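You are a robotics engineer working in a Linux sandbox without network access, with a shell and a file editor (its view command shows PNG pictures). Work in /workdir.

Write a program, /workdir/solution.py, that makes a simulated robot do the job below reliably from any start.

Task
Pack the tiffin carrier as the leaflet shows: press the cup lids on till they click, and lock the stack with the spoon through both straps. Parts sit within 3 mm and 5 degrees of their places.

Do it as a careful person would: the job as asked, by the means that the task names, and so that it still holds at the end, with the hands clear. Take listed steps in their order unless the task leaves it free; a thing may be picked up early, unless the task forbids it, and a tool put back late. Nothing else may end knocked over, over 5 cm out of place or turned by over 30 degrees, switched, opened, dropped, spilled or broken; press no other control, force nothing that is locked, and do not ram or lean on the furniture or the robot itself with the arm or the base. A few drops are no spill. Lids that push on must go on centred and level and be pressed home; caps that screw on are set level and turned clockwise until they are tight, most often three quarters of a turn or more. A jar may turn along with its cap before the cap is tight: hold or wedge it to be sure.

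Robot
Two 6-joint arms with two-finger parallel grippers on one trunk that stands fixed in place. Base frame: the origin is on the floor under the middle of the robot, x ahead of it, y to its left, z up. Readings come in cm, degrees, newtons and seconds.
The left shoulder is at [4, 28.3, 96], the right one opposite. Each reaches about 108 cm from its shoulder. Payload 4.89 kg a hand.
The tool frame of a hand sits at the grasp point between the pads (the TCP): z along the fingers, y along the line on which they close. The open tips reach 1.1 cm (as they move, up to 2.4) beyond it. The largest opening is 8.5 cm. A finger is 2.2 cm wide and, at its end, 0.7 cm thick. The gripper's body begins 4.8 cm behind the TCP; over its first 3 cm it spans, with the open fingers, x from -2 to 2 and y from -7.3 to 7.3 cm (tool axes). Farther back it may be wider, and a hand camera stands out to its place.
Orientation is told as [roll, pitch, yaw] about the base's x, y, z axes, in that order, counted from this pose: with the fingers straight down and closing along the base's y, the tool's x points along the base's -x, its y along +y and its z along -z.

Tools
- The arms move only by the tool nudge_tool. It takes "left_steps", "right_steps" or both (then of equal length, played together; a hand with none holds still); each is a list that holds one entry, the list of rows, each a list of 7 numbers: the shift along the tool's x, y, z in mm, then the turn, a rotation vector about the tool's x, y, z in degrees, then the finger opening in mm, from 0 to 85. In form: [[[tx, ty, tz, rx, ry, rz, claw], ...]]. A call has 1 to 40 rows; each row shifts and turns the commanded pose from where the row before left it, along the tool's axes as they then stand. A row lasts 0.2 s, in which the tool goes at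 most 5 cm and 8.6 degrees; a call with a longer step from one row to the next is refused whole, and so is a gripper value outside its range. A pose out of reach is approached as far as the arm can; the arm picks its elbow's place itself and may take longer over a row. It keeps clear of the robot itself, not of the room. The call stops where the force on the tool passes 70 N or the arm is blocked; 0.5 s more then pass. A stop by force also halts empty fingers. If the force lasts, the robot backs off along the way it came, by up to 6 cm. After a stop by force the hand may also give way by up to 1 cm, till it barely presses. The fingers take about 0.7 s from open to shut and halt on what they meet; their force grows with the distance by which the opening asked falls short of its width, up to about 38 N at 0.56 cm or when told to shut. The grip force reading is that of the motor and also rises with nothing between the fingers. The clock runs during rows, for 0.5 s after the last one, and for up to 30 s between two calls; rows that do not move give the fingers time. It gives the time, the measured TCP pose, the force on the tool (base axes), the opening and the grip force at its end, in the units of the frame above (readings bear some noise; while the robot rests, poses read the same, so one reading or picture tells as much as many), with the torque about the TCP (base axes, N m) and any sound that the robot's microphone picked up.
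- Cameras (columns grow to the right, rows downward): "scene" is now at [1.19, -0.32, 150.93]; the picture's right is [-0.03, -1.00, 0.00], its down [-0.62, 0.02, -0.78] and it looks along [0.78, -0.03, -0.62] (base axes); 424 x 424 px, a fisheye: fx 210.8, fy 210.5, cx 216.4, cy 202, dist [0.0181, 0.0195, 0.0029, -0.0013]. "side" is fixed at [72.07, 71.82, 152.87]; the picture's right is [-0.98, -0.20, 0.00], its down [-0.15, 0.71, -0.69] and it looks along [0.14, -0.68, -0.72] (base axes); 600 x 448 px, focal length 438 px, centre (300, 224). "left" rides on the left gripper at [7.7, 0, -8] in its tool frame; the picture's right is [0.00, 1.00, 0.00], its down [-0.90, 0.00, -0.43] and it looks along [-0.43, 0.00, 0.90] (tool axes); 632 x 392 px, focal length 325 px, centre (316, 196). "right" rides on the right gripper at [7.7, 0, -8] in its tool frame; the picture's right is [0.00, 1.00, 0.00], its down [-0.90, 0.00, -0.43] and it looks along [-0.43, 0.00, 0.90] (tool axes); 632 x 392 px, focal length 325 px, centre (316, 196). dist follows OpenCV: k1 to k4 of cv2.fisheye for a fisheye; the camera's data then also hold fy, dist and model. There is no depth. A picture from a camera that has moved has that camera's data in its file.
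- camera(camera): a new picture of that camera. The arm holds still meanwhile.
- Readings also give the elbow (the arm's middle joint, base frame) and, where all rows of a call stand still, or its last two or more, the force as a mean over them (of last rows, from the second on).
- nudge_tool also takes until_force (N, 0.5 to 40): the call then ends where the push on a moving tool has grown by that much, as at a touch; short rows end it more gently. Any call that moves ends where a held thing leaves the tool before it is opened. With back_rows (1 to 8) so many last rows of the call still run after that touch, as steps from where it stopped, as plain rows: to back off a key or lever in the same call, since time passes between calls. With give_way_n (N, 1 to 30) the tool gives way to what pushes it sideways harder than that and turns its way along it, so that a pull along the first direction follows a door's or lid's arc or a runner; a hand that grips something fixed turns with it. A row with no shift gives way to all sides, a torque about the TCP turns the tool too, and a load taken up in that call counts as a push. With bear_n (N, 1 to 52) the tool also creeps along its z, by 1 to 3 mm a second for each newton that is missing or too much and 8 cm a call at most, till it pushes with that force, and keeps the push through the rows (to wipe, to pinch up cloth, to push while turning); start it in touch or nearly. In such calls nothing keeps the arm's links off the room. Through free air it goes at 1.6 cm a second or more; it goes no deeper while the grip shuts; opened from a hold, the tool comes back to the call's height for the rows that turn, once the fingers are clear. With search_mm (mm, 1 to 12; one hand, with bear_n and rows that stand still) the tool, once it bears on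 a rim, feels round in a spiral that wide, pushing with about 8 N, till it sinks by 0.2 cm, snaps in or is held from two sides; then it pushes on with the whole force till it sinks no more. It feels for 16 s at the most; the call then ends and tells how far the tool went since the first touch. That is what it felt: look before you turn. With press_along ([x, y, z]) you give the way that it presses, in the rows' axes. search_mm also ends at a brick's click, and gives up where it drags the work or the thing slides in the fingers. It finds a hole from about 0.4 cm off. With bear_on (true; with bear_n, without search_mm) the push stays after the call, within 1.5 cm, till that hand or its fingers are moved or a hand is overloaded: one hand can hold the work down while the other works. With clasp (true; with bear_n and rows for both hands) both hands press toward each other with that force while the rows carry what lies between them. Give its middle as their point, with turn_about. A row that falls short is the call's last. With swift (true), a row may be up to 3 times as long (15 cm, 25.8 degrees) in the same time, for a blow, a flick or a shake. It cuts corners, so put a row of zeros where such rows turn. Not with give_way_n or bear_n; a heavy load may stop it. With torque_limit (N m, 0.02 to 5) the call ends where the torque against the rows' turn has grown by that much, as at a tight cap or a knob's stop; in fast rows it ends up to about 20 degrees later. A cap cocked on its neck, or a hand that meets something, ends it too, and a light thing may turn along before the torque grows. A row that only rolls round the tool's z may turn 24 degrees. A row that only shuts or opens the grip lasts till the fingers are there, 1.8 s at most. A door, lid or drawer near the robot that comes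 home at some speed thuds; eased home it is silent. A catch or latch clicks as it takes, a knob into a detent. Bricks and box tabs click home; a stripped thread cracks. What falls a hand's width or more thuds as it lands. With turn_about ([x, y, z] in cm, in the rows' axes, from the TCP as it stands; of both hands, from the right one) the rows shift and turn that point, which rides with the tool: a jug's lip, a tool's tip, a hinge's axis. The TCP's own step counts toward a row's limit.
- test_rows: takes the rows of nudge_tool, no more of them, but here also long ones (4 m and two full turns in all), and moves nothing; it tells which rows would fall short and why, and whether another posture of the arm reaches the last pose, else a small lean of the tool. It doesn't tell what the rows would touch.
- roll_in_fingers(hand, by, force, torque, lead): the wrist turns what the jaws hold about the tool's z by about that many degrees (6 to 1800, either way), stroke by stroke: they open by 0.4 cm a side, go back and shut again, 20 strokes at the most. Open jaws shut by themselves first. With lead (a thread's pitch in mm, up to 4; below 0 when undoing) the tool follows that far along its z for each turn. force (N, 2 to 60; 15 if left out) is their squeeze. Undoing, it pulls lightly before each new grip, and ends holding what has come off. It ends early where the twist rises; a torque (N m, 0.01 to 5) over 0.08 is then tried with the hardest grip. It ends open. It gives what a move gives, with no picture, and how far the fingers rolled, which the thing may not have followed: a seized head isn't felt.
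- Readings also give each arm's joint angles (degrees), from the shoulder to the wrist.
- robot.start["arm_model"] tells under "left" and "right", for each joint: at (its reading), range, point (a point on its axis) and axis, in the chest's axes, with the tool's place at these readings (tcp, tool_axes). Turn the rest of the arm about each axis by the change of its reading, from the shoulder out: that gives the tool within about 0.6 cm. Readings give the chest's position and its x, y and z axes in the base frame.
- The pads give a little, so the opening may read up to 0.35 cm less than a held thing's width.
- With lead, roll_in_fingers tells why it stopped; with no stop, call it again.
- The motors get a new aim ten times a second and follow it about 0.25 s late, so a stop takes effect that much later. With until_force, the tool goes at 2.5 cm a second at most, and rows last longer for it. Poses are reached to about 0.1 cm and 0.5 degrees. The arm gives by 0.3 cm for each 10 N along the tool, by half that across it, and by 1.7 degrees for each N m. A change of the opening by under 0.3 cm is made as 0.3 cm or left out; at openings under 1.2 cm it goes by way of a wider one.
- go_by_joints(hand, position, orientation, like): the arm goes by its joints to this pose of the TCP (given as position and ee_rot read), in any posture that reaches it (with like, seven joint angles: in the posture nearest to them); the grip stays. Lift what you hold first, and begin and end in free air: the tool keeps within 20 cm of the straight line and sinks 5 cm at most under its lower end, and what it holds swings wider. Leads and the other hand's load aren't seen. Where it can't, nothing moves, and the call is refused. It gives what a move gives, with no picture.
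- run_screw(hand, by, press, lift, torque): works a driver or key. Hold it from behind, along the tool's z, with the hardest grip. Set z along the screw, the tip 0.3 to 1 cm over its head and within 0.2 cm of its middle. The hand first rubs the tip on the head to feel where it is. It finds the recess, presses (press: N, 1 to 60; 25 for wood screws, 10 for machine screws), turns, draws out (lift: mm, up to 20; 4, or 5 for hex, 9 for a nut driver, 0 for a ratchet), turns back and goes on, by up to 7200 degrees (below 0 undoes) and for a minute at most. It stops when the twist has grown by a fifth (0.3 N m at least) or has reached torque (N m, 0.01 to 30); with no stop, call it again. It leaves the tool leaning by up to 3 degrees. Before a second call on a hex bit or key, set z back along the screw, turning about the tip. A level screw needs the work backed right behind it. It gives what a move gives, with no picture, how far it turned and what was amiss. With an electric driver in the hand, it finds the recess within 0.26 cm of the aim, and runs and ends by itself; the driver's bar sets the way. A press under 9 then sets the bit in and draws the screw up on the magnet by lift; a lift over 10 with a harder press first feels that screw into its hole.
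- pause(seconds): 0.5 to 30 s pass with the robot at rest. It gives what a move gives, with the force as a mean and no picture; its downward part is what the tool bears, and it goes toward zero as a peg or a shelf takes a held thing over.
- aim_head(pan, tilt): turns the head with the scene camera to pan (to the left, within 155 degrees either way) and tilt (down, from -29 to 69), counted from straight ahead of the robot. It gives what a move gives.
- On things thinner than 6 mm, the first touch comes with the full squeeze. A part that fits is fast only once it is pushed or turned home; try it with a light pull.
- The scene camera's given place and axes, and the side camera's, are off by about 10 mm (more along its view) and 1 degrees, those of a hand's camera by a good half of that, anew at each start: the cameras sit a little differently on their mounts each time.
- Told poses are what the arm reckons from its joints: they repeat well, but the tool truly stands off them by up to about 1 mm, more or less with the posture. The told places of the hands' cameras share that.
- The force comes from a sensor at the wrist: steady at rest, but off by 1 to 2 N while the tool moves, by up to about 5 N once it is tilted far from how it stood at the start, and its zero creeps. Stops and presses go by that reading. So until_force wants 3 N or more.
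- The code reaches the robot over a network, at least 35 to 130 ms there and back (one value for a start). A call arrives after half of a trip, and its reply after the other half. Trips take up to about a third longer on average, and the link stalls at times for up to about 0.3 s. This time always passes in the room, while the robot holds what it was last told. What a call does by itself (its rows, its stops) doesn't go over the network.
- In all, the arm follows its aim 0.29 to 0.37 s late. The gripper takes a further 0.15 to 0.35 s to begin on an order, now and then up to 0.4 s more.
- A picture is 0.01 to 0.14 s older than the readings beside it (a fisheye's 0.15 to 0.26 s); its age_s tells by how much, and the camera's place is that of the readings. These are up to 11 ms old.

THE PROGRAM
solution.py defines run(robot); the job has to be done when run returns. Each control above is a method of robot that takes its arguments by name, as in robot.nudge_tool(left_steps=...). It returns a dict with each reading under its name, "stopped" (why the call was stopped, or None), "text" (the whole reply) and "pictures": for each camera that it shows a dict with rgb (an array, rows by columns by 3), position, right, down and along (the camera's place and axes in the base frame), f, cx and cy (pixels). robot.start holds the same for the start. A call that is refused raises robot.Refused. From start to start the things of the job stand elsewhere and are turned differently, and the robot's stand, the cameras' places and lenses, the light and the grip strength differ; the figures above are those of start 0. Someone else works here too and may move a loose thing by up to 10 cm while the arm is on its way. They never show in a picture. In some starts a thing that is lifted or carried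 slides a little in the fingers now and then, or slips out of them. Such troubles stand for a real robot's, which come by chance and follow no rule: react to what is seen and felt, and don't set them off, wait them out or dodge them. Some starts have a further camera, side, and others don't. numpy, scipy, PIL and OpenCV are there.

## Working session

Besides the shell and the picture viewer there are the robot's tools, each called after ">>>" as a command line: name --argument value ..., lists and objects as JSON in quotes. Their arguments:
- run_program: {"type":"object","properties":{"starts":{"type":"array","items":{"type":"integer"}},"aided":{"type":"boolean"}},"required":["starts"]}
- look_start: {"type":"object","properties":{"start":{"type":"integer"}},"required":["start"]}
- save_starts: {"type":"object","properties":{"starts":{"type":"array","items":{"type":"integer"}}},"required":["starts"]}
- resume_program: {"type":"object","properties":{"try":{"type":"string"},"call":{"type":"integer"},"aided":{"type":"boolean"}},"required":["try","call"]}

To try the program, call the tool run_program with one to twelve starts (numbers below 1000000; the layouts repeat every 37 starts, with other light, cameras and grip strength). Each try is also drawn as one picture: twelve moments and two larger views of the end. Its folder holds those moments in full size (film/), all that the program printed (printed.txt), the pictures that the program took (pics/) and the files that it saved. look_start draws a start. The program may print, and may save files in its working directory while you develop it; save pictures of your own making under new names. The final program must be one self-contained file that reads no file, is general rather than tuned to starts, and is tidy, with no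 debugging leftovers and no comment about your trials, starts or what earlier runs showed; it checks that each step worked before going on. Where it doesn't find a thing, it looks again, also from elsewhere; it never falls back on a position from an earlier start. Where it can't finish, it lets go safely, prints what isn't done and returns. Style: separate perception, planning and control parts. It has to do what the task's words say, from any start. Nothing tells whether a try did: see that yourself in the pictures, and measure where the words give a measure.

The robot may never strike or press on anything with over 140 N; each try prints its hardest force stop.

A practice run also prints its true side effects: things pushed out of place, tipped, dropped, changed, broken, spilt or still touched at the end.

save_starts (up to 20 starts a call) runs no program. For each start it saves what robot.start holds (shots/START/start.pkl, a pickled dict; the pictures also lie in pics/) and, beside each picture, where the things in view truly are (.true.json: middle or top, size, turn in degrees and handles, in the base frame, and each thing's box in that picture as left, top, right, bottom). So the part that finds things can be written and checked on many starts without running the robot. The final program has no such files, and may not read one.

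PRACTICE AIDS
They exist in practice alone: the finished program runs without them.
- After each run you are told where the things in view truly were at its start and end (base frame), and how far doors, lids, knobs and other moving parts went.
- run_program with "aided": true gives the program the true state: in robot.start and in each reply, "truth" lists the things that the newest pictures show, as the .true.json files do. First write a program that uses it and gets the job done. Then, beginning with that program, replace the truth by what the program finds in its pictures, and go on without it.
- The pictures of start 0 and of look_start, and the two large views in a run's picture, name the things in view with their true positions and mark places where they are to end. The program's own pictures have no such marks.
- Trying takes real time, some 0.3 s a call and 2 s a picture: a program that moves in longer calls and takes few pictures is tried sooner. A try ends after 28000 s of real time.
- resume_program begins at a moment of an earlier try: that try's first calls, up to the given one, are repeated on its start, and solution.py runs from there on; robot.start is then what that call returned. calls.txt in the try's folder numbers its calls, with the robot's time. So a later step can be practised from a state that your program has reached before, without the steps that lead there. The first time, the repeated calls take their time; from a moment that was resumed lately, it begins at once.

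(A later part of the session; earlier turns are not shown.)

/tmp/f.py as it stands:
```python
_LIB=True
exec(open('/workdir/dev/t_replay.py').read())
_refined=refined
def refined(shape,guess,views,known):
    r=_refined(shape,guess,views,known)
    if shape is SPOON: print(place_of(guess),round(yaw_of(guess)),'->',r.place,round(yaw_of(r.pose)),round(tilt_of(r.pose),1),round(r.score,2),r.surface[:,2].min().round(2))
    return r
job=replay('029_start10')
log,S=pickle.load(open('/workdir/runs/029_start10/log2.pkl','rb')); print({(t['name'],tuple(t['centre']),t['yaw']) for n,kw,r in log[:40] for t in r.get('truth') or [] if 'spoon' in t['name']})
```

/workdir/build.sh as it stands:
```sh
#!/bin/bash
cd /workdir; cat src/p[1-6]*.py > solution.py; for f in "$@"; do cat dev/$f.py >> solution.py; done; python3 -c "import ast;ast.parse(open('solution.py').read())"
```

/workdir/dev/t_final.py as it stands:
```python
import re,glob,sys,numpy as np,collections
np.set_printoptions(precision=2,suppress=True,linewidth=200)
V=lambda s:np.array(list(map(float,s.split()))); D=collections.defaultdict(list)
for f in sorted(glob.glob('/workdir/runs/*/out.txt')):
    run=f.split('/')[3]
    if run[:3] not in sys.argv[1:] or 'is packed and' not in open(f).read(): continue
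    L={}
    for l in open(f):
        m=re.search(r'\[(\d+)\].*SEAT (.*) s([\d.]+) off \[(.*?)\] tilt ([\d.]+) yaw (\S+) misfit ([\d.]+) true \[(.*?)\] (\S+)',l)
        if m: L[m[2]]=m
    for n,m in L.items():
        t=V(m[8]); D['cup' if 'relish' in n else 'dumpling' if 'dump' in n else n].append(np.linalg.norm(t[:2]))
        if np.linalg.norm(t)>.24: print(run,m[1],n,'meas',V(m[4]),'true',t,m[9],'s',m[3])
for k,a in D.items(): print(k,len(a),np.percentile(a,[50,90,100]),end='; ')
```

>>> run_program --starts '[160,161,162,163,164,165,166,167,168,169,170,171]' --aided true

```text
start 160: the program ran to its end; ended at 1529 s after 689 calls; force stops 0; side effects: none; picture: runs/077_start160/film.png
truly, at the start (base frame, cm): tiffin frame middle [84.8, -9.9, 83.2], turned -60.0 degrees; deep tiffin tin middle [76.4, 14.8, 78.6], turned 89.0 degrees; tiffin cover middle [79.1, 31.1, 76.6], turned -104.0 degrees; flatbread tin middle [99.4, 37.6, 77.3], turned 126.0 degrees; relish cup middle [69.8, -23.9, 77.1], turned 89.0 degrees; tiffin divider middle [93.4, -51.8, 77.4], turned -11.0 degrees; fried dumpling middle [84.7, -23.7, 77.4], turned 89.0 degrees; relish cup middle [69.7, -31.7, 77.1], turned 89.0 degrees; deep tiffin tin middle [92.3, 8.0, 78.6], turned -178.0 degrees; fried dumpling middle [84.8, -32.7, 77.4], turned -8.0 degrees; tiffin handle middle [91.2, -29.3, 79.1], turned -91.0 degrees; relish cup middle [69.5, -39.5, 77.1], turned 89.0 degrees; fried dumpling middle [76.3, -31.2, 77.4], turned -169.0 degrees; locking spoon middle [97.0, -32.8, 76.7], turned -91.0 degrees; relish cup lid middle [77.5, -24.1, 76.7], turned 89.0 degrees; relish cup lid middle [74.1, -47.4, 76.7], turned 127.0 degrees
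truly, at the end (base frame, cm): tiffin frame middle [74.7, -6.6, 83.2], turned -91.0 degrees; deep tiffin tin middle [74.7, -6.6, 77.4], turned 22.0 degrees; tiffin cover middle [74.7, -6.7, 89.5], turned -172.0 degrees; flatbread tin middle [74.7, -6.6, 87.2], turned 88.0 degrees; relish cup middle [77.9, -6.7, 76.4], turned 64.0 degrees; tiffin divider middle [74.0, -5.4, 82.2], turned 29.0 degrees; fried dumpling middle [76.4, -3.9, 82.2], turned 148.0 degrees; relish cup middle [73.3, -4.0, 76.4], turned 9.0 degrees; deep tiffin tin middle [74.6, -6.7, 82.9], turned -175.0 degrees; fried dumpling middle [71.4, -6.6, 82.2], turned -9.0 degrees; tiffin handle middle [74.7, -6.7, 93.3], turned -91.0 degrees; relish cup middle [73.2, -9.4, 76.4], turned 161.0 degrees; fried dumpling middle [76.3, -9.6, 82.2], turned 131.0 degrees; locking spoon middle [74.7, -9.0, 90.9], turned -91.0 degrees; relish cup lid middle [73.3, -4.0, 78.6], turned 20.0 degrees; relish cup lid middle [77.9, -6.7, 78.6], turned 172.0 degrees
The carrier is packed and locked.

start 161: the program ran to its end; ended at 1657 s after 705 calls; force stops 0; side effects: none; picture: runs/077_start161/film.png
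truly, at the start (base frame, cm): tiffin frame middle [85.0, -2.4, 83.2], turned 116.0 degrees; deep tiffin tin middle [64.6, 15.1, 78.4], turned 18.0 degrees; tiffin cover middle [67.0, 39.2, 76.6], turned -130.0 degrees; flatbread tin middle [93.5, 38.2, 77.4], turned 166.0 degrees; relish cup middle [65.4, -22.6, 77.1], turned 89.0 degrees; tiffin divider middle [83.6, -42.9, 77.4], turned -1.0 degrees; fried dumpling middle [80.3, -22.5, 77.4], turned 89.0 degrees; relish cup middle [64.6, -36.0, 77.1], turned 161.0 degrees; deep tiffin tin middle [86.4, 22.0, 78.6], turned 86.0 degrees; fried dumpling middle [80.2, -29.3, 77.4], turned 129.0 degrees; tiffin handle middle [86.8, -28.2, 79.1], turned -91.0 degrees; relish cup middle [68.3, -45.5, 77.1], turned 28.0 degrees; fried dumpling middle [80.0, -36.1, 77.4], turned 169.0 degrees; locking spoon middle [92.5, -31.8, 76.7], turned -91.0 degrees; relish cup lid middle [73.1, -22.8, 76.7], turned 89.0 degrees; relish cup lid middle [72.0, -30.6, 76.7], turned -100.0 degrees
truly, at the end (base frame, cm): tiffin frame middle [70.1, -2.0, 83.2], turned 88.0 degrees; deep tiffin tin middle [70.1, -2.0, 82.9], turned -12.0 degrees; tiffin cover middle [70.1, -2.0, 89.5], turned 139.0 degrees; flatbread tin middle [70.1, -2.0, 87.2], turned 85.0 degrees; relish cup middle [73.1, -2.2, 76.4], turned 81.0 degrees; tiffin divider middle [69.5, -0.8, 82.2], turned 28.0 degrees; fried dumpling middle [66.7, -1.8, 82.2], turned 86.0 degrees; relish cup middle [68.5, 0.8, 76.4], turned 109.0 degrees; deep tiffin tin middle [70.1, -2.0, 77.4], turned 15.0 degrees; fried dumpling middle [71.8, 0.8, 82.2], turned 157.0 degrees; tiffin handle middle [70.1, -2.0, 93.3], turned -92.0 degrees; relish cup middle [68.4, -4.8,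 76.4], turned 100.0 degrees; fried dumpling middle [71.6, -4.9, 82.2], turned 146.0 degrees; locking spoon middle [69.9, -4.3, 90.9], turned -92.0 degrees; relish cup lid middle [68.4, -4.8, 78.6], turned 10.0 degrees; relish cup lid middle [73.1, -2.2, 78.6], turned -69.0 degrees
The carrier is packed and locked.

start 162: the program ran to its end; ended at 1747 s after 763 calls; force stops 0; side effects: none; picture: runs/077_start162/film.png
truly, at the start (base frame, cm): tiffin frame middle [85.1, -17.1, 83.2], turned 125.0 degrees; deep tiffin tin middle [72.1, 1.6, 78.6], turned -165.0 degrees; tiffin cover middle [71.6, 28.5, 76.6], turned 33.0 degrees; flatbread tin middle [90.7, 26.6, 77.4], turned -22.0 degrees; relish cup middle [71.0, -31.9, 77.1], turned 88.0 degrees; tiffin divider middle [88.8, -52.5, 77.4], turned -2.0 degrees; fried dumpling middle [85.9, -32.1, 77.4], turned 88.0 degrees; relish cup middle [70.6, -39.7, 77.1], turned 88.0 degrees; deep tiffin tin middle [91.2, 4.6, 78.6], turned 75.0 degrees; fried dumpling middle [85.6, -38.9, 77.4], turned 128.0 degrees; tiffin handle middle [92.2, -37.8, 79.1], turned -92.0 degrees; relish cup middle [70.2, -50.8, 77.1], turned 88.0 degrees; fried dumpling middle [85.3, -45.6, 77.4], turned 168.0 degrees; locking spoon middle [97.9, -41.6, 76.7], turned -92.0 degrees; relish cup lid middle [78.7, -32.2, 76.7], turned 88.0 degrees; relish cup lid middle [77.9, -42.3, 76.7], turned 13.0 degrees
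truly, at the end (base frame, cm): tiffin frame middle [74.9, -16.2, 83.2], turned 90.0 degrees; deep tiffin tin middle [74.9, -16.2, 77.4], turned 115.0 degrees; tiffin cover middle [75.0, -16.3, 89.5], turned 52.0 degrees; flatbread tin middle [75.0, -16.3, 87.2], turned -1.0 degrees; relish cup middle [78.0, -16.3, 76.4], turned 113.0 degrees; tiffin divider middle [74.4, -15.0, 82.2], turned 30.0 degrees; fried dumpling middle [71.7, -16.2, 82.2], turned 87.0 degrees; relish cup middle [73.4, -13.5, 76.4], turned 38.0 degrees; deep tiffin tin middle [75.0, -16.2, 82.9], turned 86.0 degrees; fried dumpling middle [76.7, -13.3, 82.2], turned -133.0 degrees; tiffin handle middle [74.9, -16.3, 93.3], turned 90.0 degrees; relish cup middle [73.4, -18.9, 76.4], turned 168.0 degrees; fried dumpling middle [76.7, -19.2, 82.2], turned 147.0 degrees; locking spoon middle [74.9, -18.5, 90.9], turned -90.0 degrees; relish cup lid middle [73.4, -18.9, 78.6], turned 156.0 degrees; relish cup lid middle [78.0, -16.3, 78.6], turned 54.0 degrees
The carrier is packed and locked.

start 163: the program ran to its end; ended at 1554 s after 692 calls; force stops 0; side effects: none; picture: runs/077_start163/film.png
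truly, at the start (base frame, cm): tiffin frame middle [86.9, -4.7, 83.2], turned -158.0 degrees; deep tiffin tin middle [67.7, 18.5, 78.6], turned -85.0 degrees; tiffin cover middle [68.8, 34.6, 76.6], turned -91.0 degrees; flatbread tin middle [91.1, 37.3, 77.4], turned -101.0 degrees; relish cup middle [65.5, -18.4, 77.1], turned 91.0 degrees; tiffin divider middle [84.5, -38.0, 77.4], turned 1.0 degrees; fried dumpling middle [80.4, -17.7, 77.4], turned 91.0 degrees; relish cup middle [65.4, -28.9, 77.1], turned 3.0 degrees; deep tiffin tin middle [85.7, 21.2, 78.6], turned -18.0 degrees; fried dumpling middle [67.9, -44.5, 77.4], turned -46.0 degrees; tiffin handle middle [87.1, -23.1, 79.1], turned -89.0 degrees; relish cup middle [74.8, -43.8, 77.1], turned -8.0 degrees; fried dumpling middle [80.6, -31.3, 77.4], turned 171.0 degrees; locking spoon middle [92.9, -26.5, 76.7], turned -89.0 degrees; relish cup lid middle [73.2, -18.3, 76.7], turned 91.0 degrees; relish cup lid middle [73.3, -26.1, 76.7], turned 91.0 degrees
truly, at the end (base frame, cm): tiffin frame middle [69.7, 0.1, 83.2], turned -89.0 degrees; deep tiffin tin middle [69.8, 0.1, 77.4], turned -154.0 degrees; tiffin cover middle [69.8, 0.1, 89.5], turned -130.0 degrees; flatbread tin middle [69.7, 0.1, 87.2], turned -161.0 degrees; relish cup middle [72.8, 0.1, 76.4], turned 81.0 degrees; tiffin divider middle [69.0, 1.2, 82.2], turned 31.0 degrees; fried dumpling middle [66.3, 0.0, 82.2], turned 81.0 degrees; relish cup middle [68.0, 2.6, 76.4], turned -59.0 degrees; deep tiffin tin middle [69.7, 0.1, 82.9], turned -68.0 degrees; fried dumpling middle [71.3, -2.8, 82.2], turned -96.0 degrees; tiffin handle middle [69.7, 0.0, 93.3], turned -90.0 degrees; relish cup middle [68.2, -2.7, 76.4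], turned 66.0 degrees; fried dumpling middle [71.3, 2.9, 82.2], turned -130.0 degrees; locking spoon middle [69.8, -2.2, 90.9], turned -90.0 degrees; relish cup lid middle [68.2, -2.7, 78.6], turned 3.0 degrees; relish cup lid middle [68.0, 2.6, 78.6], turned 19.0 degrees
The carrier is packed and locked.

start 164: the program ran to its end; ended at 1765 s after 762 calls; force stops 0; side effects: none; picture: runs/077_start164/film.png
truly, at the start (base frame, cm): tiffin frame middle [75.8, -4.9, 83.2], turned -38.0 degrees; deep tiffin tin middle [65.5, 17.1, 78.6], turned -126.0 degrees; tiffin cover middle [67.3, 40.2, 76.4], turned 129.0 degrees; flatbread tin middle [91.4, 39.8, 77.2], turned -108.0 degrees; relish cup middle [65.6, -21.7, 77.1], turned 90.0 degrees; tiffin divider middle [84.4, -41.5, 77.4], turned 0.0 degrees; fried dumpling middle [74.2, -47.6, 77.4], turned 45.0 degrees; relish cup middle [65.2, -44.1, 77.1], turned -9.0 degrees; deep tiffin tin middle [84.2, 17.3, 78.6], turned -144.0 degrees; fried dumpling middle [81.2, -26.6, 77.4], turned 160.0 degrees; tiffin handle middle [87.1, -26.6, 79.1], turned -90.0 degrees; relish cup middle [65.6, -37.3, 77.1], turned 90.0 degrees; fried dumpling middle [80.5, -34.7, 77.4], turned 170.0 degrees; locking spoon middle [92.9, -30.1, 76.7], turned -90.0 degrees; relish cup lid middle [73.3, -21.7, 76.7], turned 90.0 degrees; relish cup lid middle [66.9, -30.2, 76.7], turned -35.0 degrees
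truly, at the end (base frame, cm): tiffin frame middle [70.4, -4.8, 83.2], turned -90.0 degrees; deep tiffin tin middle [70.4, -4.8, 77.4], turned 175.0 degrees; tiffin cover middle [70.4, -4.9, 89.5], turned 78.0 degrees; flatbread tin middle [70.4, -4.9, 87.2], turned -177.0 degrees; relish cup middle [73.5, -4.8, 76.4], turned 75.0 degrees; tiffin divider middle [69.8, -3.7, 82.2], turned 30.0 degrees; fried dumpling middle [72.1, -7.7, 82.2], turned 6.0 degrees; relish cup middle [68.7, -2.2, 76.4], turned -23.0 degrees; deep tiffin tin middle [70.4, -4.9, 82.9], turned 161.0 degrees; fried dumpling middle [67.1, -4.9, 82.2], turned 161.0 degrees; tiffin handle middle [70.4, -4.8, 93.3], turned -90.0 degrees; relish cup middle [68.9, -7.5, 76.4], turned 158.0 degrees; fried dumpling middle [72.0, -2.0, 82.2], turned -131.0 degrees; locking spoon middle [70.3, -7.1, 90.9], turned -89.0 degrees; relish cup lid middle [68.7, -2.2, 78.6], turned 154.0 degrees; relish cup lid middle [73.5, -4.8, 78.6], turned -35.0 degrees
Setback: the cup slipped out of the fingers.
The carrier is packed and locked.

start 165: the program ran to its end; ended at 1811 s after 813 calls; force stops 0; side effects: none; picture: runs/077_start165/film.png
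truly, at the start (base frame, cm): tiffin frame middle [76.6, -5.9, 83.2], turned -67.0 degrees; deep tiffin tin middle [67.5, 14.0, 78.6], turned 173.0 degrees; tiffin cover middle [64.7, 35.2, 76.6], turned 164.0 degrees; flatbread tin middle [91.6, 38.7, 77.4], turned 116.0 degrees; relish cup middle [74.3, -48.4, 77.1], turned 74.0 degrees; tiffin divider middle [84.5, -42.7, 77.4], turned 0.0 degrees; fried dumpling middle [80.7, -22.3, 77.4], turned 90.0 degrees; relish cup middle [65.8, -30.6, 77.1], turned 90.0 degrees; deep tiffin tin middle [87.6, 23.0, 78.6], turned 84.0 degrees; fried dumpling middle [80.7, -29.1, 77.4], turned 130.0 degrees; tiffin handle middle [87.3, -27.8, 79.1], turned -90.0 degrees; relish cup middle [65.8, -38.4, 77.1], turned 90.0 degrees; fried dumpling middle [80.7, -35.9, 77.4], turned 170.0 degrees; locking spoon middle [93.1, -31.3, 76.7], turned -90.0 degrees; relish cup lid middle [73.3, -20.4, 76.7], turned 83.0 degrees; relish cup lid middle [73.5, -30.6, 76.7], turned 90.0 degrees
truly, at the end (base frame, cm): tiffin frame middle [70.3, -3.8, 83.2], turned -91.0 degrees; deep tiffin tin middle [70.4, -3.8, 77.4], turned 113.0 degrees; tiffin cover middle [70.4, -3.8, 89.5], turned 152.0 degrees; flatbread tin middle [70.4, -3.8, 87.2], turned 55.0 degrees; relish cup middle [73.4, -3.9, 76.4], turned 97.0 degrees; tiffin divider middle [69.7, -2.7, 82.2], turned 29.0 degrees; fried dumpling middle [72.0, -6.8, 82.2], turned 59.0 degrees; relish cup middle [68.8, -1.1, 76.4], turned 9.0 degrees; deep tiffin tin middle [70.4, -3.8, 82.9], turned 43.0 degrees; fried dumpling middle [67.1, -3.8, 82.2], turned 129.0 degrees; tiffin handle middle [70.4, -3.7, 93.3], turned -91.0 degrees; relish cup middle [68.7, -6.5, 76.4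], turned 159.0 degrees; fried dumpling middle [72.0, -1.1, 82.2], turned -91.0 degrees; locking spoon middle [70.4, -6.2, 90.9], turned -90.0 degrees; relish cup lid middle [73.4, -3.9, 78.6], turned 72.0 degrees; relish cup lid middle [68.7, -6.5, 78.6], turned 13.0 degrees
Setback: the cup isn't where it was.
The carrier is packed and locked.

start 166: the program ran to its end; ended at 1611 s after 733 calls; force stops 0; side effects: none; picture: runs/077_start166/film.png
truly, at the start (base frame, cm): tiffin frame middle [76.4, -14.5, 83.2], turned 103.0 degrees; deep tiffin tin middle [70.2, 9.2, 78.6], turned 147.0 degrees; tiffin cover middle [68.8, 32.4, 76.4], turned 168.0 degrees; flatbread tin middle [92.4, 30.4, 77.4], turned -61.0 degrees; relish cup middle [65.6, -30.5, 77.1], turned -108.0 degrees; tiffin divider middle [77.3, -57.8, 77.4], turned -144.0 degrees; fried dumpling middle [80.9, -31.0, 77.4], turned 90.0 degrees; relish cup middle [66.0, -39.3, 77.1], turned 90.0 degrees; deep tiffin tin middle [87.3, 8.7, 78.6], turned 90.0 degrees; fried dumpling middle [80.9, -37.8, 77.4], turned 130.0 degrees; tiffin handle middle [87.5, -36.5, 79.1], turned -90.0 degrees; relish cup middle [65.0, -48.8, 77.1], turned 179.0 degrees; fried dumpling middle [94.3, -55.1, 77.4], turned -141.0 degrees; locking spoon middle [93.3, -40.0, 76.7], turned -90.0 degrees; relish cup lid middle [74.0, -27.6, 76.2], turned 136.0 degrees; relish cup lid middle [66.1, -56.6, 76.7], turned -158.0 degrees
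truly, at the end (base frame, cm): tiffin frame middle [70.4, -13.5, 83.2], turned 89.0 degrees; deep tiffin tin middle [70.4, -13.4, 77.4], turned 75.0 degrees; tiffin cover middle [70.4, -13.5, 89.5], turned 125.0 degrees; flatbread tin middle [70.3, -13.5, 87.2], turned -95.0 degrees; relish cup middle [73.5, -13.5, 76.4], turned -109.0 degrees; tiffin divider middle [71.8, -13.4, 82.2], turned -90.0 degrees; fried dumpling middle [72.1, -10.5, 82.2], turned 149.0 degrees; relish cup middle [68.9, -10.8, 76.4], turned 38.0 degrees; deep tiffin tin middle [70.3, -13.4, 82.9], turned 68.0 degrees; fried dumpling middle [71.9, -16.4, 82.2], turned 108.0 degrees; tiffin handle middle [70.4, -13.5, 93.3], turned 90.0 degrees; relish cup middle [68.9, -16.1, 76.4], turned -101.0 degrees; fried dumpling middle [67.1, -13.4, 82.2], turned -13.0 degrees; locking spoon middle [70.5, -15.9, 90.9], turned -90.0 degrees; relish cup lid middle [68.9, -16.1, 78.6], turned 54.0 degrees; relish cup lid middle [73.5, -13.5, 78.6], turned -133.0 degrees
Setback: there is no clear way.
The carrier is packed and locked.

start 167: the program ran to its end; ended at 1544 s after 674 calls; force stops 0; side effects: none; picture: runs/077_start167/film.png
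truly, at the start (base frame, cm): tiffin frame middle [86.7, -1.3, 83.2], turned -178.0 degrees; deep tiffin tin middle [69.1, 17.2, 78.6], turned 30.0 degrees; tiffin cover middle [70.4, 35.9, 76.6], turned 60.0 degrees; flatbread tin middle [94.0, 38.7, 77.4], turned 38.0 degrees; relish cup middle [65.4, -19.8, 77.1], turned -134.0 degrees; tiffin divider middle [82.3, -44.0, 77.4], turned -6.0 degrees; fried dumpling middle [80.7, -23.3, 77.4], turned 84.0 degrees; relish cup middle [64.9, -28.2, 77.1], turned -165.0 degrees; deep tiffin tin middle [87.1, 16.4, 78.6], turned 87.0 degrees; fried dumpling middle [91.4, -48.6, 77.4], turned -108.0 degrees; tiffin handle middle [86.6, -29.5, 79.1], turned -96.0 degrees; relish cup middle [71.4, -38.9, 77.1], turned 92.0 degrees; fried dumpling middle [79.2, -36.9, 77.4], turned 164.0 degrees; locking spoon middle [92.0, -33.6, 76.7], turned -96.0 degrees; relish cup lid middle [73.5, -23.1, 76.7], turned 84.0 degrees; relish cup lid middle [72.6, -30.8, 76.7], turned 84.0 degrees
truly, at the end (base frame, cm): tiffin frame middle [69.7, -5.3, 83.2], turned 88.0 degrees; deep tiffin tin middle [69.7, -5.3, 77.4], turned -39.0 degrees; tiffin cover middle [69.7, -5.2, 89.5], turned 21.0 degrees; flatbread tin middle [69.7, -5.2, 87.2], turned -52.0 degrees; relish cup middle [72.8, -5.4, 76.4], turned -146.0 degrees; tiffin divider middle [69.0, -4.1, 82.2], turned 28.0 degrees; fried dumpling middle [71.4, -2.4, 82.2], turned 142.0 degrees; deep tiffin tin middle [69.7, -5.2, 82.9], turned 56.0 degrees; fried dumpling middle [66.4, -5.2, 82.2], turned 0.0 degrees; tiffin handle middle [69.7, -5.3, 93.3], turned -92.0 degrees; relish cup middle [68.1, -7.9, 76.4], turned 160.0 degrees; fried dumpling middle [71.2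, -8.1, 82.2], turned 112.0 degrees; locking spoon middle [69.6, -7.6, 90.9], turned -92.0 degrees; relish cup lid middle [68.1, -7.9, 78.6], turned 152.0 degrees; relish cup lid middle [68.2, -2.5, 78.6], turned 12.0 degrees
The carrier is packed and locked.

start 168: the program ran to its end; ended at 1634 s after 756 calls; force stops 0; side effects: none; picture: runs/077_start168/film.png
truly, at the start (base frame, cm): tiffin frame middle [79.7, -10.6, 83.2], turned -12.0 degrees; deep tiffin tin middle [69.9, 11.5, 78.6], turned 31.0 degrees; tiffin cover middle [69.8, 36.8, 76.6], turned 139.0 degrees; flatbread tin middle [89.7, 34.2, 77.4], turned 3.0 degrees; relish cup middle [66.0, -26.5, 77.1], turned 90.0 degrees; tiffin divider middle [84.7, -46.3, 77.4], turned 0.0 degrees; fried dumpling middle [80.9, -26.0, 77.4], turned 90.0 degrees; relish cup middle [65.4, -50.8, 77.1], turned 92.0 degrees; deep tiffin tin middle [86.6, 16.3, 78.6], turned 92.0 degrees; fried dumpling middle [65.9, -33.5, 77.4], turned 83.0 degrees; tiffin handle middle [87.5, -31.5, 79.1], turned -90.0 degrees; relish cup middle [65.8, -41.0, 77.1], turned -169.0 degrees; fried dumpling middle [80.9, -39.6, 77.4], turned 170.0 degrees; locking spoon middle [93.3, -34.9, 76.7], turned -90.0 degrees; relish cup lid middle [73.7, -26.5, 76.7], turned 90.0 degrees; relish cup lid middle [73.7, -34.3, 76.7], turned 90.0 degrees
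truly, at the end (base frame, cm): tiffin frame middle [70.0, -7.6, 83.2], turned -89.0 degrees; deep tiffin tin middle [70.1, -7.6, 77.4], turned -30.0 degrees; tiffin cover middle [69.9, -7.7, 89.5], turned 98.0 degrees; flatbread tin middle [70.0, -7.7, 87.2], turned -18.0 degrees; relish cup middle [73.1, -7.5, 76.4], turned 65.0 degrees; tiffin divider middle [69.3, -6.4, 82.2], turned 31.0 degrees; fried dumpling middle [66.7, -7.7, 82.2], turned 92.0 degrees; relish cup middle [68.4, -5.1, 76.4], turned 51.0 degrees; deep tiffin tin middle [70.0, -7.6, 82.9], turned 60.0 degrees; fried dumpling middle [71.7, -10.5, 82.2], turned 21.0 degrees; tiffin handle middle [70.0, -7.6, 93.3], turned -88.0 degrees; relish cup middle [68.5, -10.3, 76.4], turned -92.0 degrees; fried dumpling middle [71.6, -4.6, 82.2], turned -118.0 degrees; locking spoon middle [70.1, -10.0, 90.9], turned -88.0 degrees; relish cup lid middle [68.4, -5.1, 78.6], turned 12.0 degrees; relish cup lid middle [73.1, -7.5, 78.6], turned 67.0 degrees
Setback: the handle slipped out of the fingers.
Setback: the handle had fallen over.
The carrier is packed and locked.

start 169: the program ran to its end; ended at 1577 s after 679 calls; force stops 0; side effects: none; picture: runs/077_start169/film.png
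truly, at the start (base frame, cm): tiffin frame middle [79.7, -9.8, 83.2], turned -127.0 degrees; deep tiffin tin middle [69.5, 11.7, 78.6], turned -77.0 degrees; tiffin cover middle [66.5, 35.5, 76.6], turned -28.0 degrees; flatbread tin middle [91.8, 35.4, 77.4], turned -96.0 degrees; relish cup middle [71.2, -41.7, 77.1], turned 162.0 degrees; tiffin divider middle [76.7, -55.3, 76.5], turned -90.0 degrees; fried dumpling middle [80.9, -26.0, 77.4], turned 90.0 degrees; relish cup middle [66.0, -34.3, 77.1], turned 90.0 degrees; deep tiffin tin middle [87.2, 16.4, 78.6], turned 5.0 degrees; fried dumpling middle [80.9, -32.8, 77.4], turned 130.0 degrees; tiffin handle middle [87.5, -31.5, 79.1], turned -90.0 degrees; relish cup middle [66.1, -52.6, 77.1], turned -132.0 degrees; fried dumpling middle [80.9, -39.6, 77.4], turned 170.0 degrees; locking spoon middle [93.3, -34.9, 76.7], turned -90.0 degrees; relish cup lid middle [73.7, -26.5, 76.7], turned 90.0 degrees; relish cup lid middle [73.7, -34.3, 76.7], turned 90.0 degrees
truly, at the end (base frame, cm): tiffin frame middle [70.0, -6.8, 83.2], turned -89.0 degrees; deep tiffin tin middle [70.1, -6.8, 77.4], turned -134.0 degrees; tiffin cover middle [70.1, -6.8, 89.5], turned -145.0 degrees; flatbread tin middle [70.1, -6.9, 87.2], turned -162.0 degrees; relish cup middle [73.1, -6.8, 76.4], turned 176.0 degrees; tiffin divider middle [69.4, -5.7, 82.2], turned 31.0 degrees; fried dumpling middle [66.7, -7.0, 82.2], turned 92.0 degrees; relish cup middle [68.5, -4.1, 76.4], turned 34.0 degrees; deep tiffin tin middle [70.1, -6.9, 82.9], turned -12.0 degrees; fried dumpling middle [71.6, -4.1, 82.2], turned 162.0 degrees; tiffin handle middle [70.0, -6.9, 93.3], turned 91.0 degrees; relish cup middle [68.6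, -9.6, 76.4], turned -48.0 degrees; fried dumpling middle [71.7, -9.7, 82.2], turned 151.0 degrees; locking spoon middle [70.1, -9.1, 90.9], turned -89.0 degrees; relish cup lid middle [68.5, -4.1, 78.6], turned 14.0 degrees; relish cup lid middle [73.1, -6.8, 78.6], turned 97.0 degrees
The carrier is packed and locked.

start 170: the program ran to its end; ended at 1818 s after 816 calls; force stops 0; side effects: none; picture: runs/077_start170/film.png
truly, at the start (base frame, cm): tiffin frame middle [92.9, -6.7, 83.2], turned 105.0 degrees; deep tiffin tin middle [75.6, 5.9, 78.6], turned -108.0 degrees; tiffin cover middle [73.4, 34.4, 76.4], turned 109.0 degrees; flatbread tin middle [94.2, 30.0, 77.4], turned -111.0 degrees; relish cup middle [71.2, -49.0, 77.1], turned -179.0 degrees; tiffin divider middle [82.9, -56.3, 76.5], turned 154.0 degrees; fried dumpling middle [76.6, -16.2, 75.9], turned -6.0 degrees; relish cup middle [70.0, -21.9, 76.4], turned 28.0 degrees; deep tiffin tin middle [90.7, 10.9, 78.6], turned 91.0 degrees; fried dumpling middle [69.9, -31.8, 77.4], turned -174.0 degrees; tiffin handle middle [92.5, -31.5, 79.1], turned -90.0 degrees; relish cup middle [71.0, -42.1, 77.1], turned 90.0 degrees; fried dumpling middle [85.9, -39.6, 77.4], turned 170.0 degrees; locking spoon middle [98.3, -34.9, 76.7], turned -90.0 degrees; relish cup lid middle [97.2, -52.5, 76.7], turned -139.0 degrees; relish cup lid middle [78.0, -30.6, 76.7], turned -60.0 degrees
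truly, at the end (base frame, cm): tiffin frame middle [82.7, -7.9, 83.2], turned 92.0 degrees; deep tiffin tin middle [82.7, -8.0, 77.4], turned -156.0 degrees; tiffin cover middle [82.7, -8.0, 89.5], turned 91.0 degrees; flatbread tin middle [82.6, -8.0, 87.2], turned -179.0 degrees; relish cup middle [85.8, -7.9, 76.4], turned -114.0 degrees; tiffin divider middle [84.0, -8.0, 82.2], turned -88.0 degrees; fried dumpling middle [84.2, -5.1, 82.2], turned 152.0 degrees; relish cup middle [81.0, -5.2, 76.4], turned -85.0 degrees; deep tiffin tin middle [82.6, -7.9, 82.9], turned 56.0 degrees; fried dumpling middle [84.3, -10.8, 82.2], turned 128.0 degrees; tiffin handle middle [82.7, -8.0, 93.3], turned 91.0 degrees; relish cup middle [81.2, -10.6, 76.4], turned 178.0 degrees; fried dumpling middle [79.4, -8.1, 82.2], turned -178.0 degrees; locking spoon middle [82.7, -10.2, 90.9], turned -88.0 degrees; relish cup lid middle [81.2, -10.6, 78.6], turned 167.0 degrees; relish cup lid middle [85.8, -7.9, 78.6], turned -17.0 degrees
Setback: the dumpling had fallen over.
Setback: the dumpling had fallen over.
The carrier is packed and locked.

start 171: the program ran to its end; ended at 1692 s after 748 calls; force stops 0; side effects: none; picture: runs/077_start171/film.png
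truly, at the start (base frame, cm): tiffin frame middle [84.7, -4.6, 83.2], turned -174.0 degrees; deep tiffin tin middle [67.4, 18.4, 78.6], turned 22.0 degrees; tiffin cover middle [69.4, 36.7, 76.6], turned 108.0 degrees; flatbread tin middle [89.8, 32.6, 77.4], turned -28.0 degrees; relish cup middle [64.6, -27.2, 77.1], turned 60.0 degrees; tiffin divider middle [84.5, -47.7, 77.4], turned -1.0 degrees; fried dumpling middle [80.9, -27.3, 77.4], turned 89.0 degrees; relish cup middle [65.9, -35.5, 77.1], turned 89.0 degrees; deep tiffin tin middle [87.6, 14.2, 78.6], turned 88.0 degrees; fried dumpling middle [80.8, -34.1, 77.4], turned 129.0 degrees; tiffin handle middle [87.5, -32.9, 79.1], turned -91.0 degrees; relish cup middle [65.9, -43.3, 77.1], turned 89.0 degrees; fried dumpling middle [70.0, -53.0, 77.4], turned 82.0 degrees; locking spoon middle [93.2, -36.4, 76.7], turned -91.0 degrees; relish cup lid middle [73.2, -23.4, 76.0], turned -29.0 degrees; relish cup lid middle [73.6, -35.5, 76.7], turned 89.0 degrees
truly, at the end (base frame, cm): tiffin frame middle [70.8, -8.6, 83.2], turned 90.0 degrees; deep tiffin tin middle [70.9, -8.6, 77.4], turned -48.0 degrees; tiffin cover middle [70.9, -8.5, 89.5], turned 66.0 degrees; flatbread tin middle [70.9, -8.6, 87.2], turned -58.0 degrees; relish cup middle [74.0, -8.5, 76.4], turned 36.0 degrees; tiffin divider middle [70.2, -7.5, 82.2], turned 30.0 degrees; fried dumpling middle [72.6, -5.7, 82.2], turned 179.0 degrees; relish cup middle [69.3, -5.9, 76.4], turned 59.0 degrees; deep tiffin tin middle [70.8, -8.6, 82.9], turned 77.0 degrees; fried dumpling middle [67.6, -8.6, 82.2], turned 131.0 degrees; tiffin handle middle [70.9, -8.5, 93.3], turned 90.0 degrees; relish cup middle [69.3, -11.2, 76.4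], turned 165.0 degrees; fried dumpling middle [72.5, -11.5, 82.2], turned 42.0 degrees; locking spoon middle [70.9, -10.9, 90.9], turned -90.0 degrees; relish cup lid middle [69.3, -11.2, 78.6], turned 140.0 degrees; relish cup lid middle [69.3, -5.9, 78.6], turned 21.0 degrees
Setback: the cup isn't where it was.
The carrier is packed and locked.
```

```bash
cd /workdir; ./build.sh; OMP_NUM_THREADS=1 python3 dev/t_final.py 077 2>&1 | cut -c1-220; grep -n -B6 -A4 "no clear way" runs/077_start166/out.txt | cut -c1-200
```

```text
first deep tin 12 [0.1  0.14 0.14]; cup 36 [0.1  0.14 0.18]; second deep tin 12 [0.1  0.14 0.22]; divider 12 [0.1  0.15 0.16]; dumpling 36 [0.09 0.17 0.19]; flatbread tin 12 [0.1  0.14 0.22]; cover 12 [0.1  0.14 0.2 ]; h
79-[272]   SEAT yellow relish s0.76 off [-0.01  0.04 -0.03] tilt 0.7 yaw 0.0 misfit 0.14 true [-0.06  0.1   0.  ] 0
80-[272]   SEAT green relish s0.68 off [ 0.02 -0.02 -0.09] tilt 0.0 yaw -0.0 misfit 0.18 true [-0.05 -0.    0.  ] 0
81-[272]   SEAT red relish s0.67 off [ 0.1  -0.04 -0.07] tilt 0.6 yaw 0.0 misfit 0.35 true [0.01 0.   0.  ] 0
82-[272]   stock
83-[272] PICK lid [ 73.94 -28.6   75.56] right slant 28 merit 0.27 t=570 sim=651
84-[277]    follow 2 True lid s0.58 tilt 51.5/51 err [ 0.03 -0.94  0.48] raw s0.58 z 75.58 t 51.5
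85:Setback: there is no clear way.
86-[285]    held lid s0.65 tilt 0.4/2 err [-0.08 -0.11 -0.11] moved [-0.08 -0.01 -0.    0.   -0.   -0.43]
87-[288]    lowered -0.08 miss [-0.02 -0.02 -0.08] F [-2.4 -1.5  1.3] w 1.34
88-[299]    stack 3 stack s0.59 tilt 0.0/0 err [ 0.03 -0.04  0.08] yaw 0.2
89-[299]   SEAT yellow relish s0.79 off [-0.    0.04 -0.05] tilt 0.7 yaw 0.0 misfit 0.15 true [-0.06  0.1   0.  ] 0
```

View /workdir/runs/077_start168/film.png

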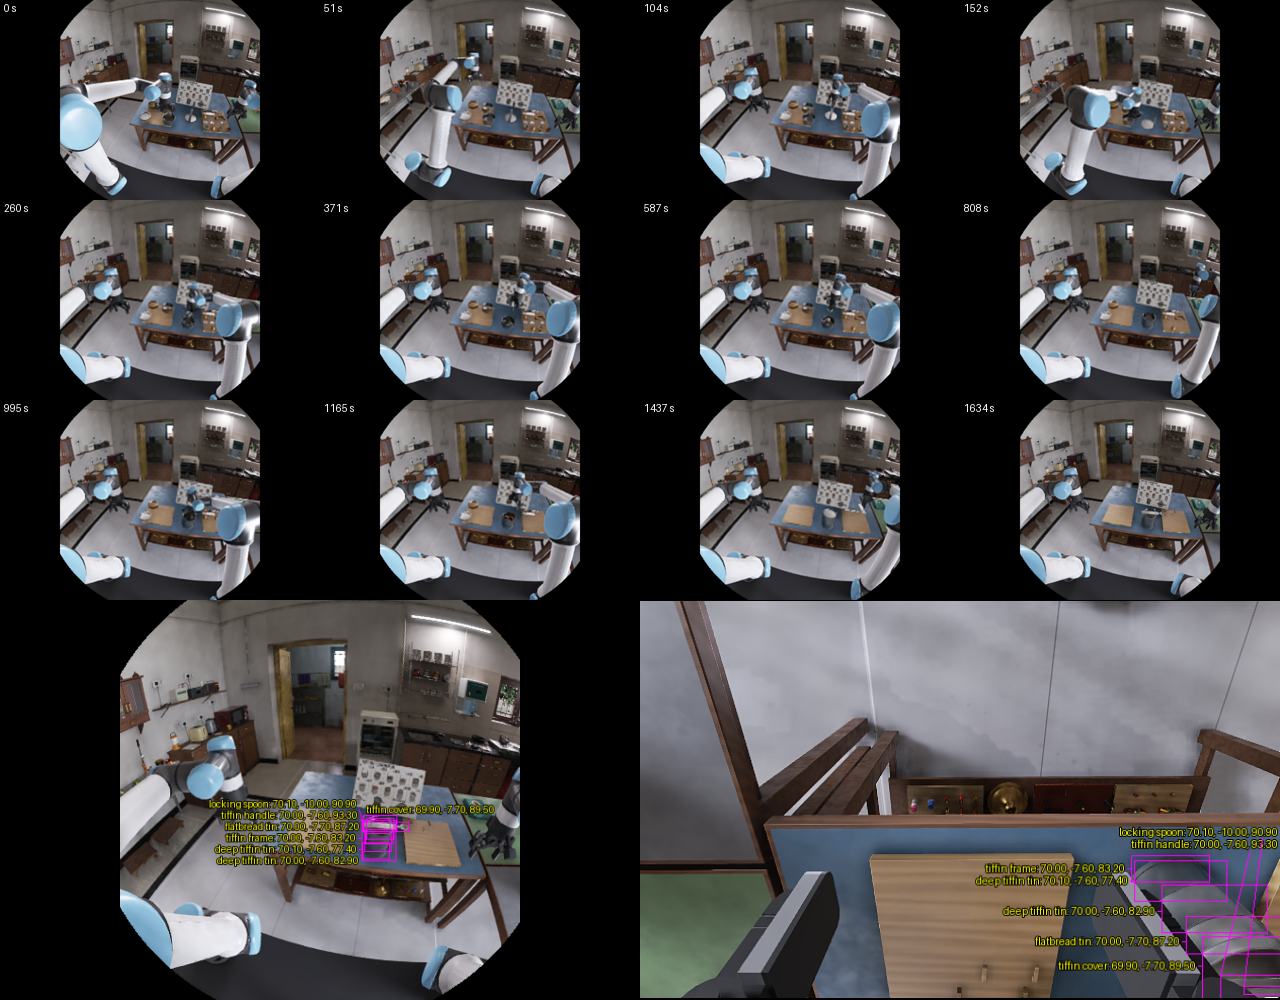

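```bash
cd /workdir; OMP_NUM_THREADS=1 python3 dev/t_final.py 077 2>&1 | fold -w 200; cat dev/t_final.py; ls runs/077_start160; grep -c "dev only" solution.py; cat src/p1_geometry.py | head -50
```

```text
first deep tin 12 [0.1  0.14 0.14]; cup 36 [0.1  0.14 0.18]; second deep tin 12 [0.1  0.14 0.22]; divider 12 [0.1  0.15 0.16]; dumpling 36 [0.09 0.17 0.19]; flatbread tin 12 [0.1  0.14 0.22]; cover 12
 [0.1  0.14 0.2 ]; handle 12 [0.   0.1  0.14]; spoon 12 [0.1  0.19 0.19]; import re,glob,sys,numpy as np,collections
np.set_printoptions(precision=2,suppress=True,linewidth=200)
V=lambda s:np.array(list(map(float,s.split()))); D=collections.defaultdict(list)
for f in sorted(glob.glob('/workdir/runs/*/out.txt')):
    run=f.split('/')[3]
    if run[:3] not in sys.argv[1:] or 'is packed and' not in open(f).read(): continue
    L={}
    for l in open(f):
        m=re.search(r'\[(\d+)\].*SEAT (.*) s([\d.]+) off \[(.*?)\] tilt ([\d.]+) yaw (\S+) misfit ([\d.]+) true \[(.*?)\] (\S+)',l)
        if m: L[m[2]]=m
    for n,m in L.items():
        t=V(m[8]); D['cup' if 'relish' in n else 'dumpling' if 'dump' in n else n].append(np.linalg.norm(t[:2]))
        if np.linalg.norm(t)>.24: print(run,m[1],n,'meas',V(m[4]),'true',t,m[9],'s',m[3])
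for k,a in D.items(): print(k,len(a),np.percentile(a,[50,90,100]),end='; ')
calls.txt
film
film.png
log2.pkl
out.txt
pics
printed.txt
solution.py
0
"""Pack the tiffin carrier as its leaflet shows and lock it with the spoon.

The file has six parts: geometry, models of the things and of the robot, perception, planning,
control, and the job that ties them together. Lengths are in cm, angles in degrees, forces in
newtons. A pose is a 4 x 4 matrix.
"""
import contextlib
import functools
import itertools
from dataclasses import dataclass, field, replace

import cv2
import numpy as np
from scipy.spatial.transform import Rotation

# ======================================================================================
# Geometry
# ======================================================================================

X, Y, UP = np.eye(3)
FINGERS_DOWN = np.diag([-1.0, 1.0, -1.0])


def norm(v):
    return np.linalg.norm(v, axis=-1)


def unit(v):
    v = np.asarray(v, float)
    return v / (norm(v)[..., None] + 1e-12)


def heading(angle):
    """Level unit vector(s) at this angle from x."""
    a = np.radians(angle)
    return np.stack([np.cos(a), np.sin(a), np.zeros_like(a)], -1)


def bearing(v):
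    return np.degrees(np.arctan2(v[1], v[0]))


def wrapped(angle, period=360):
    return (angle + period / 2) % period - period / 2


def angle_between(a, b):
    return np.degrees(np.arccos(np.clip(unit(a) @ unit(b), -1, 1)))
```

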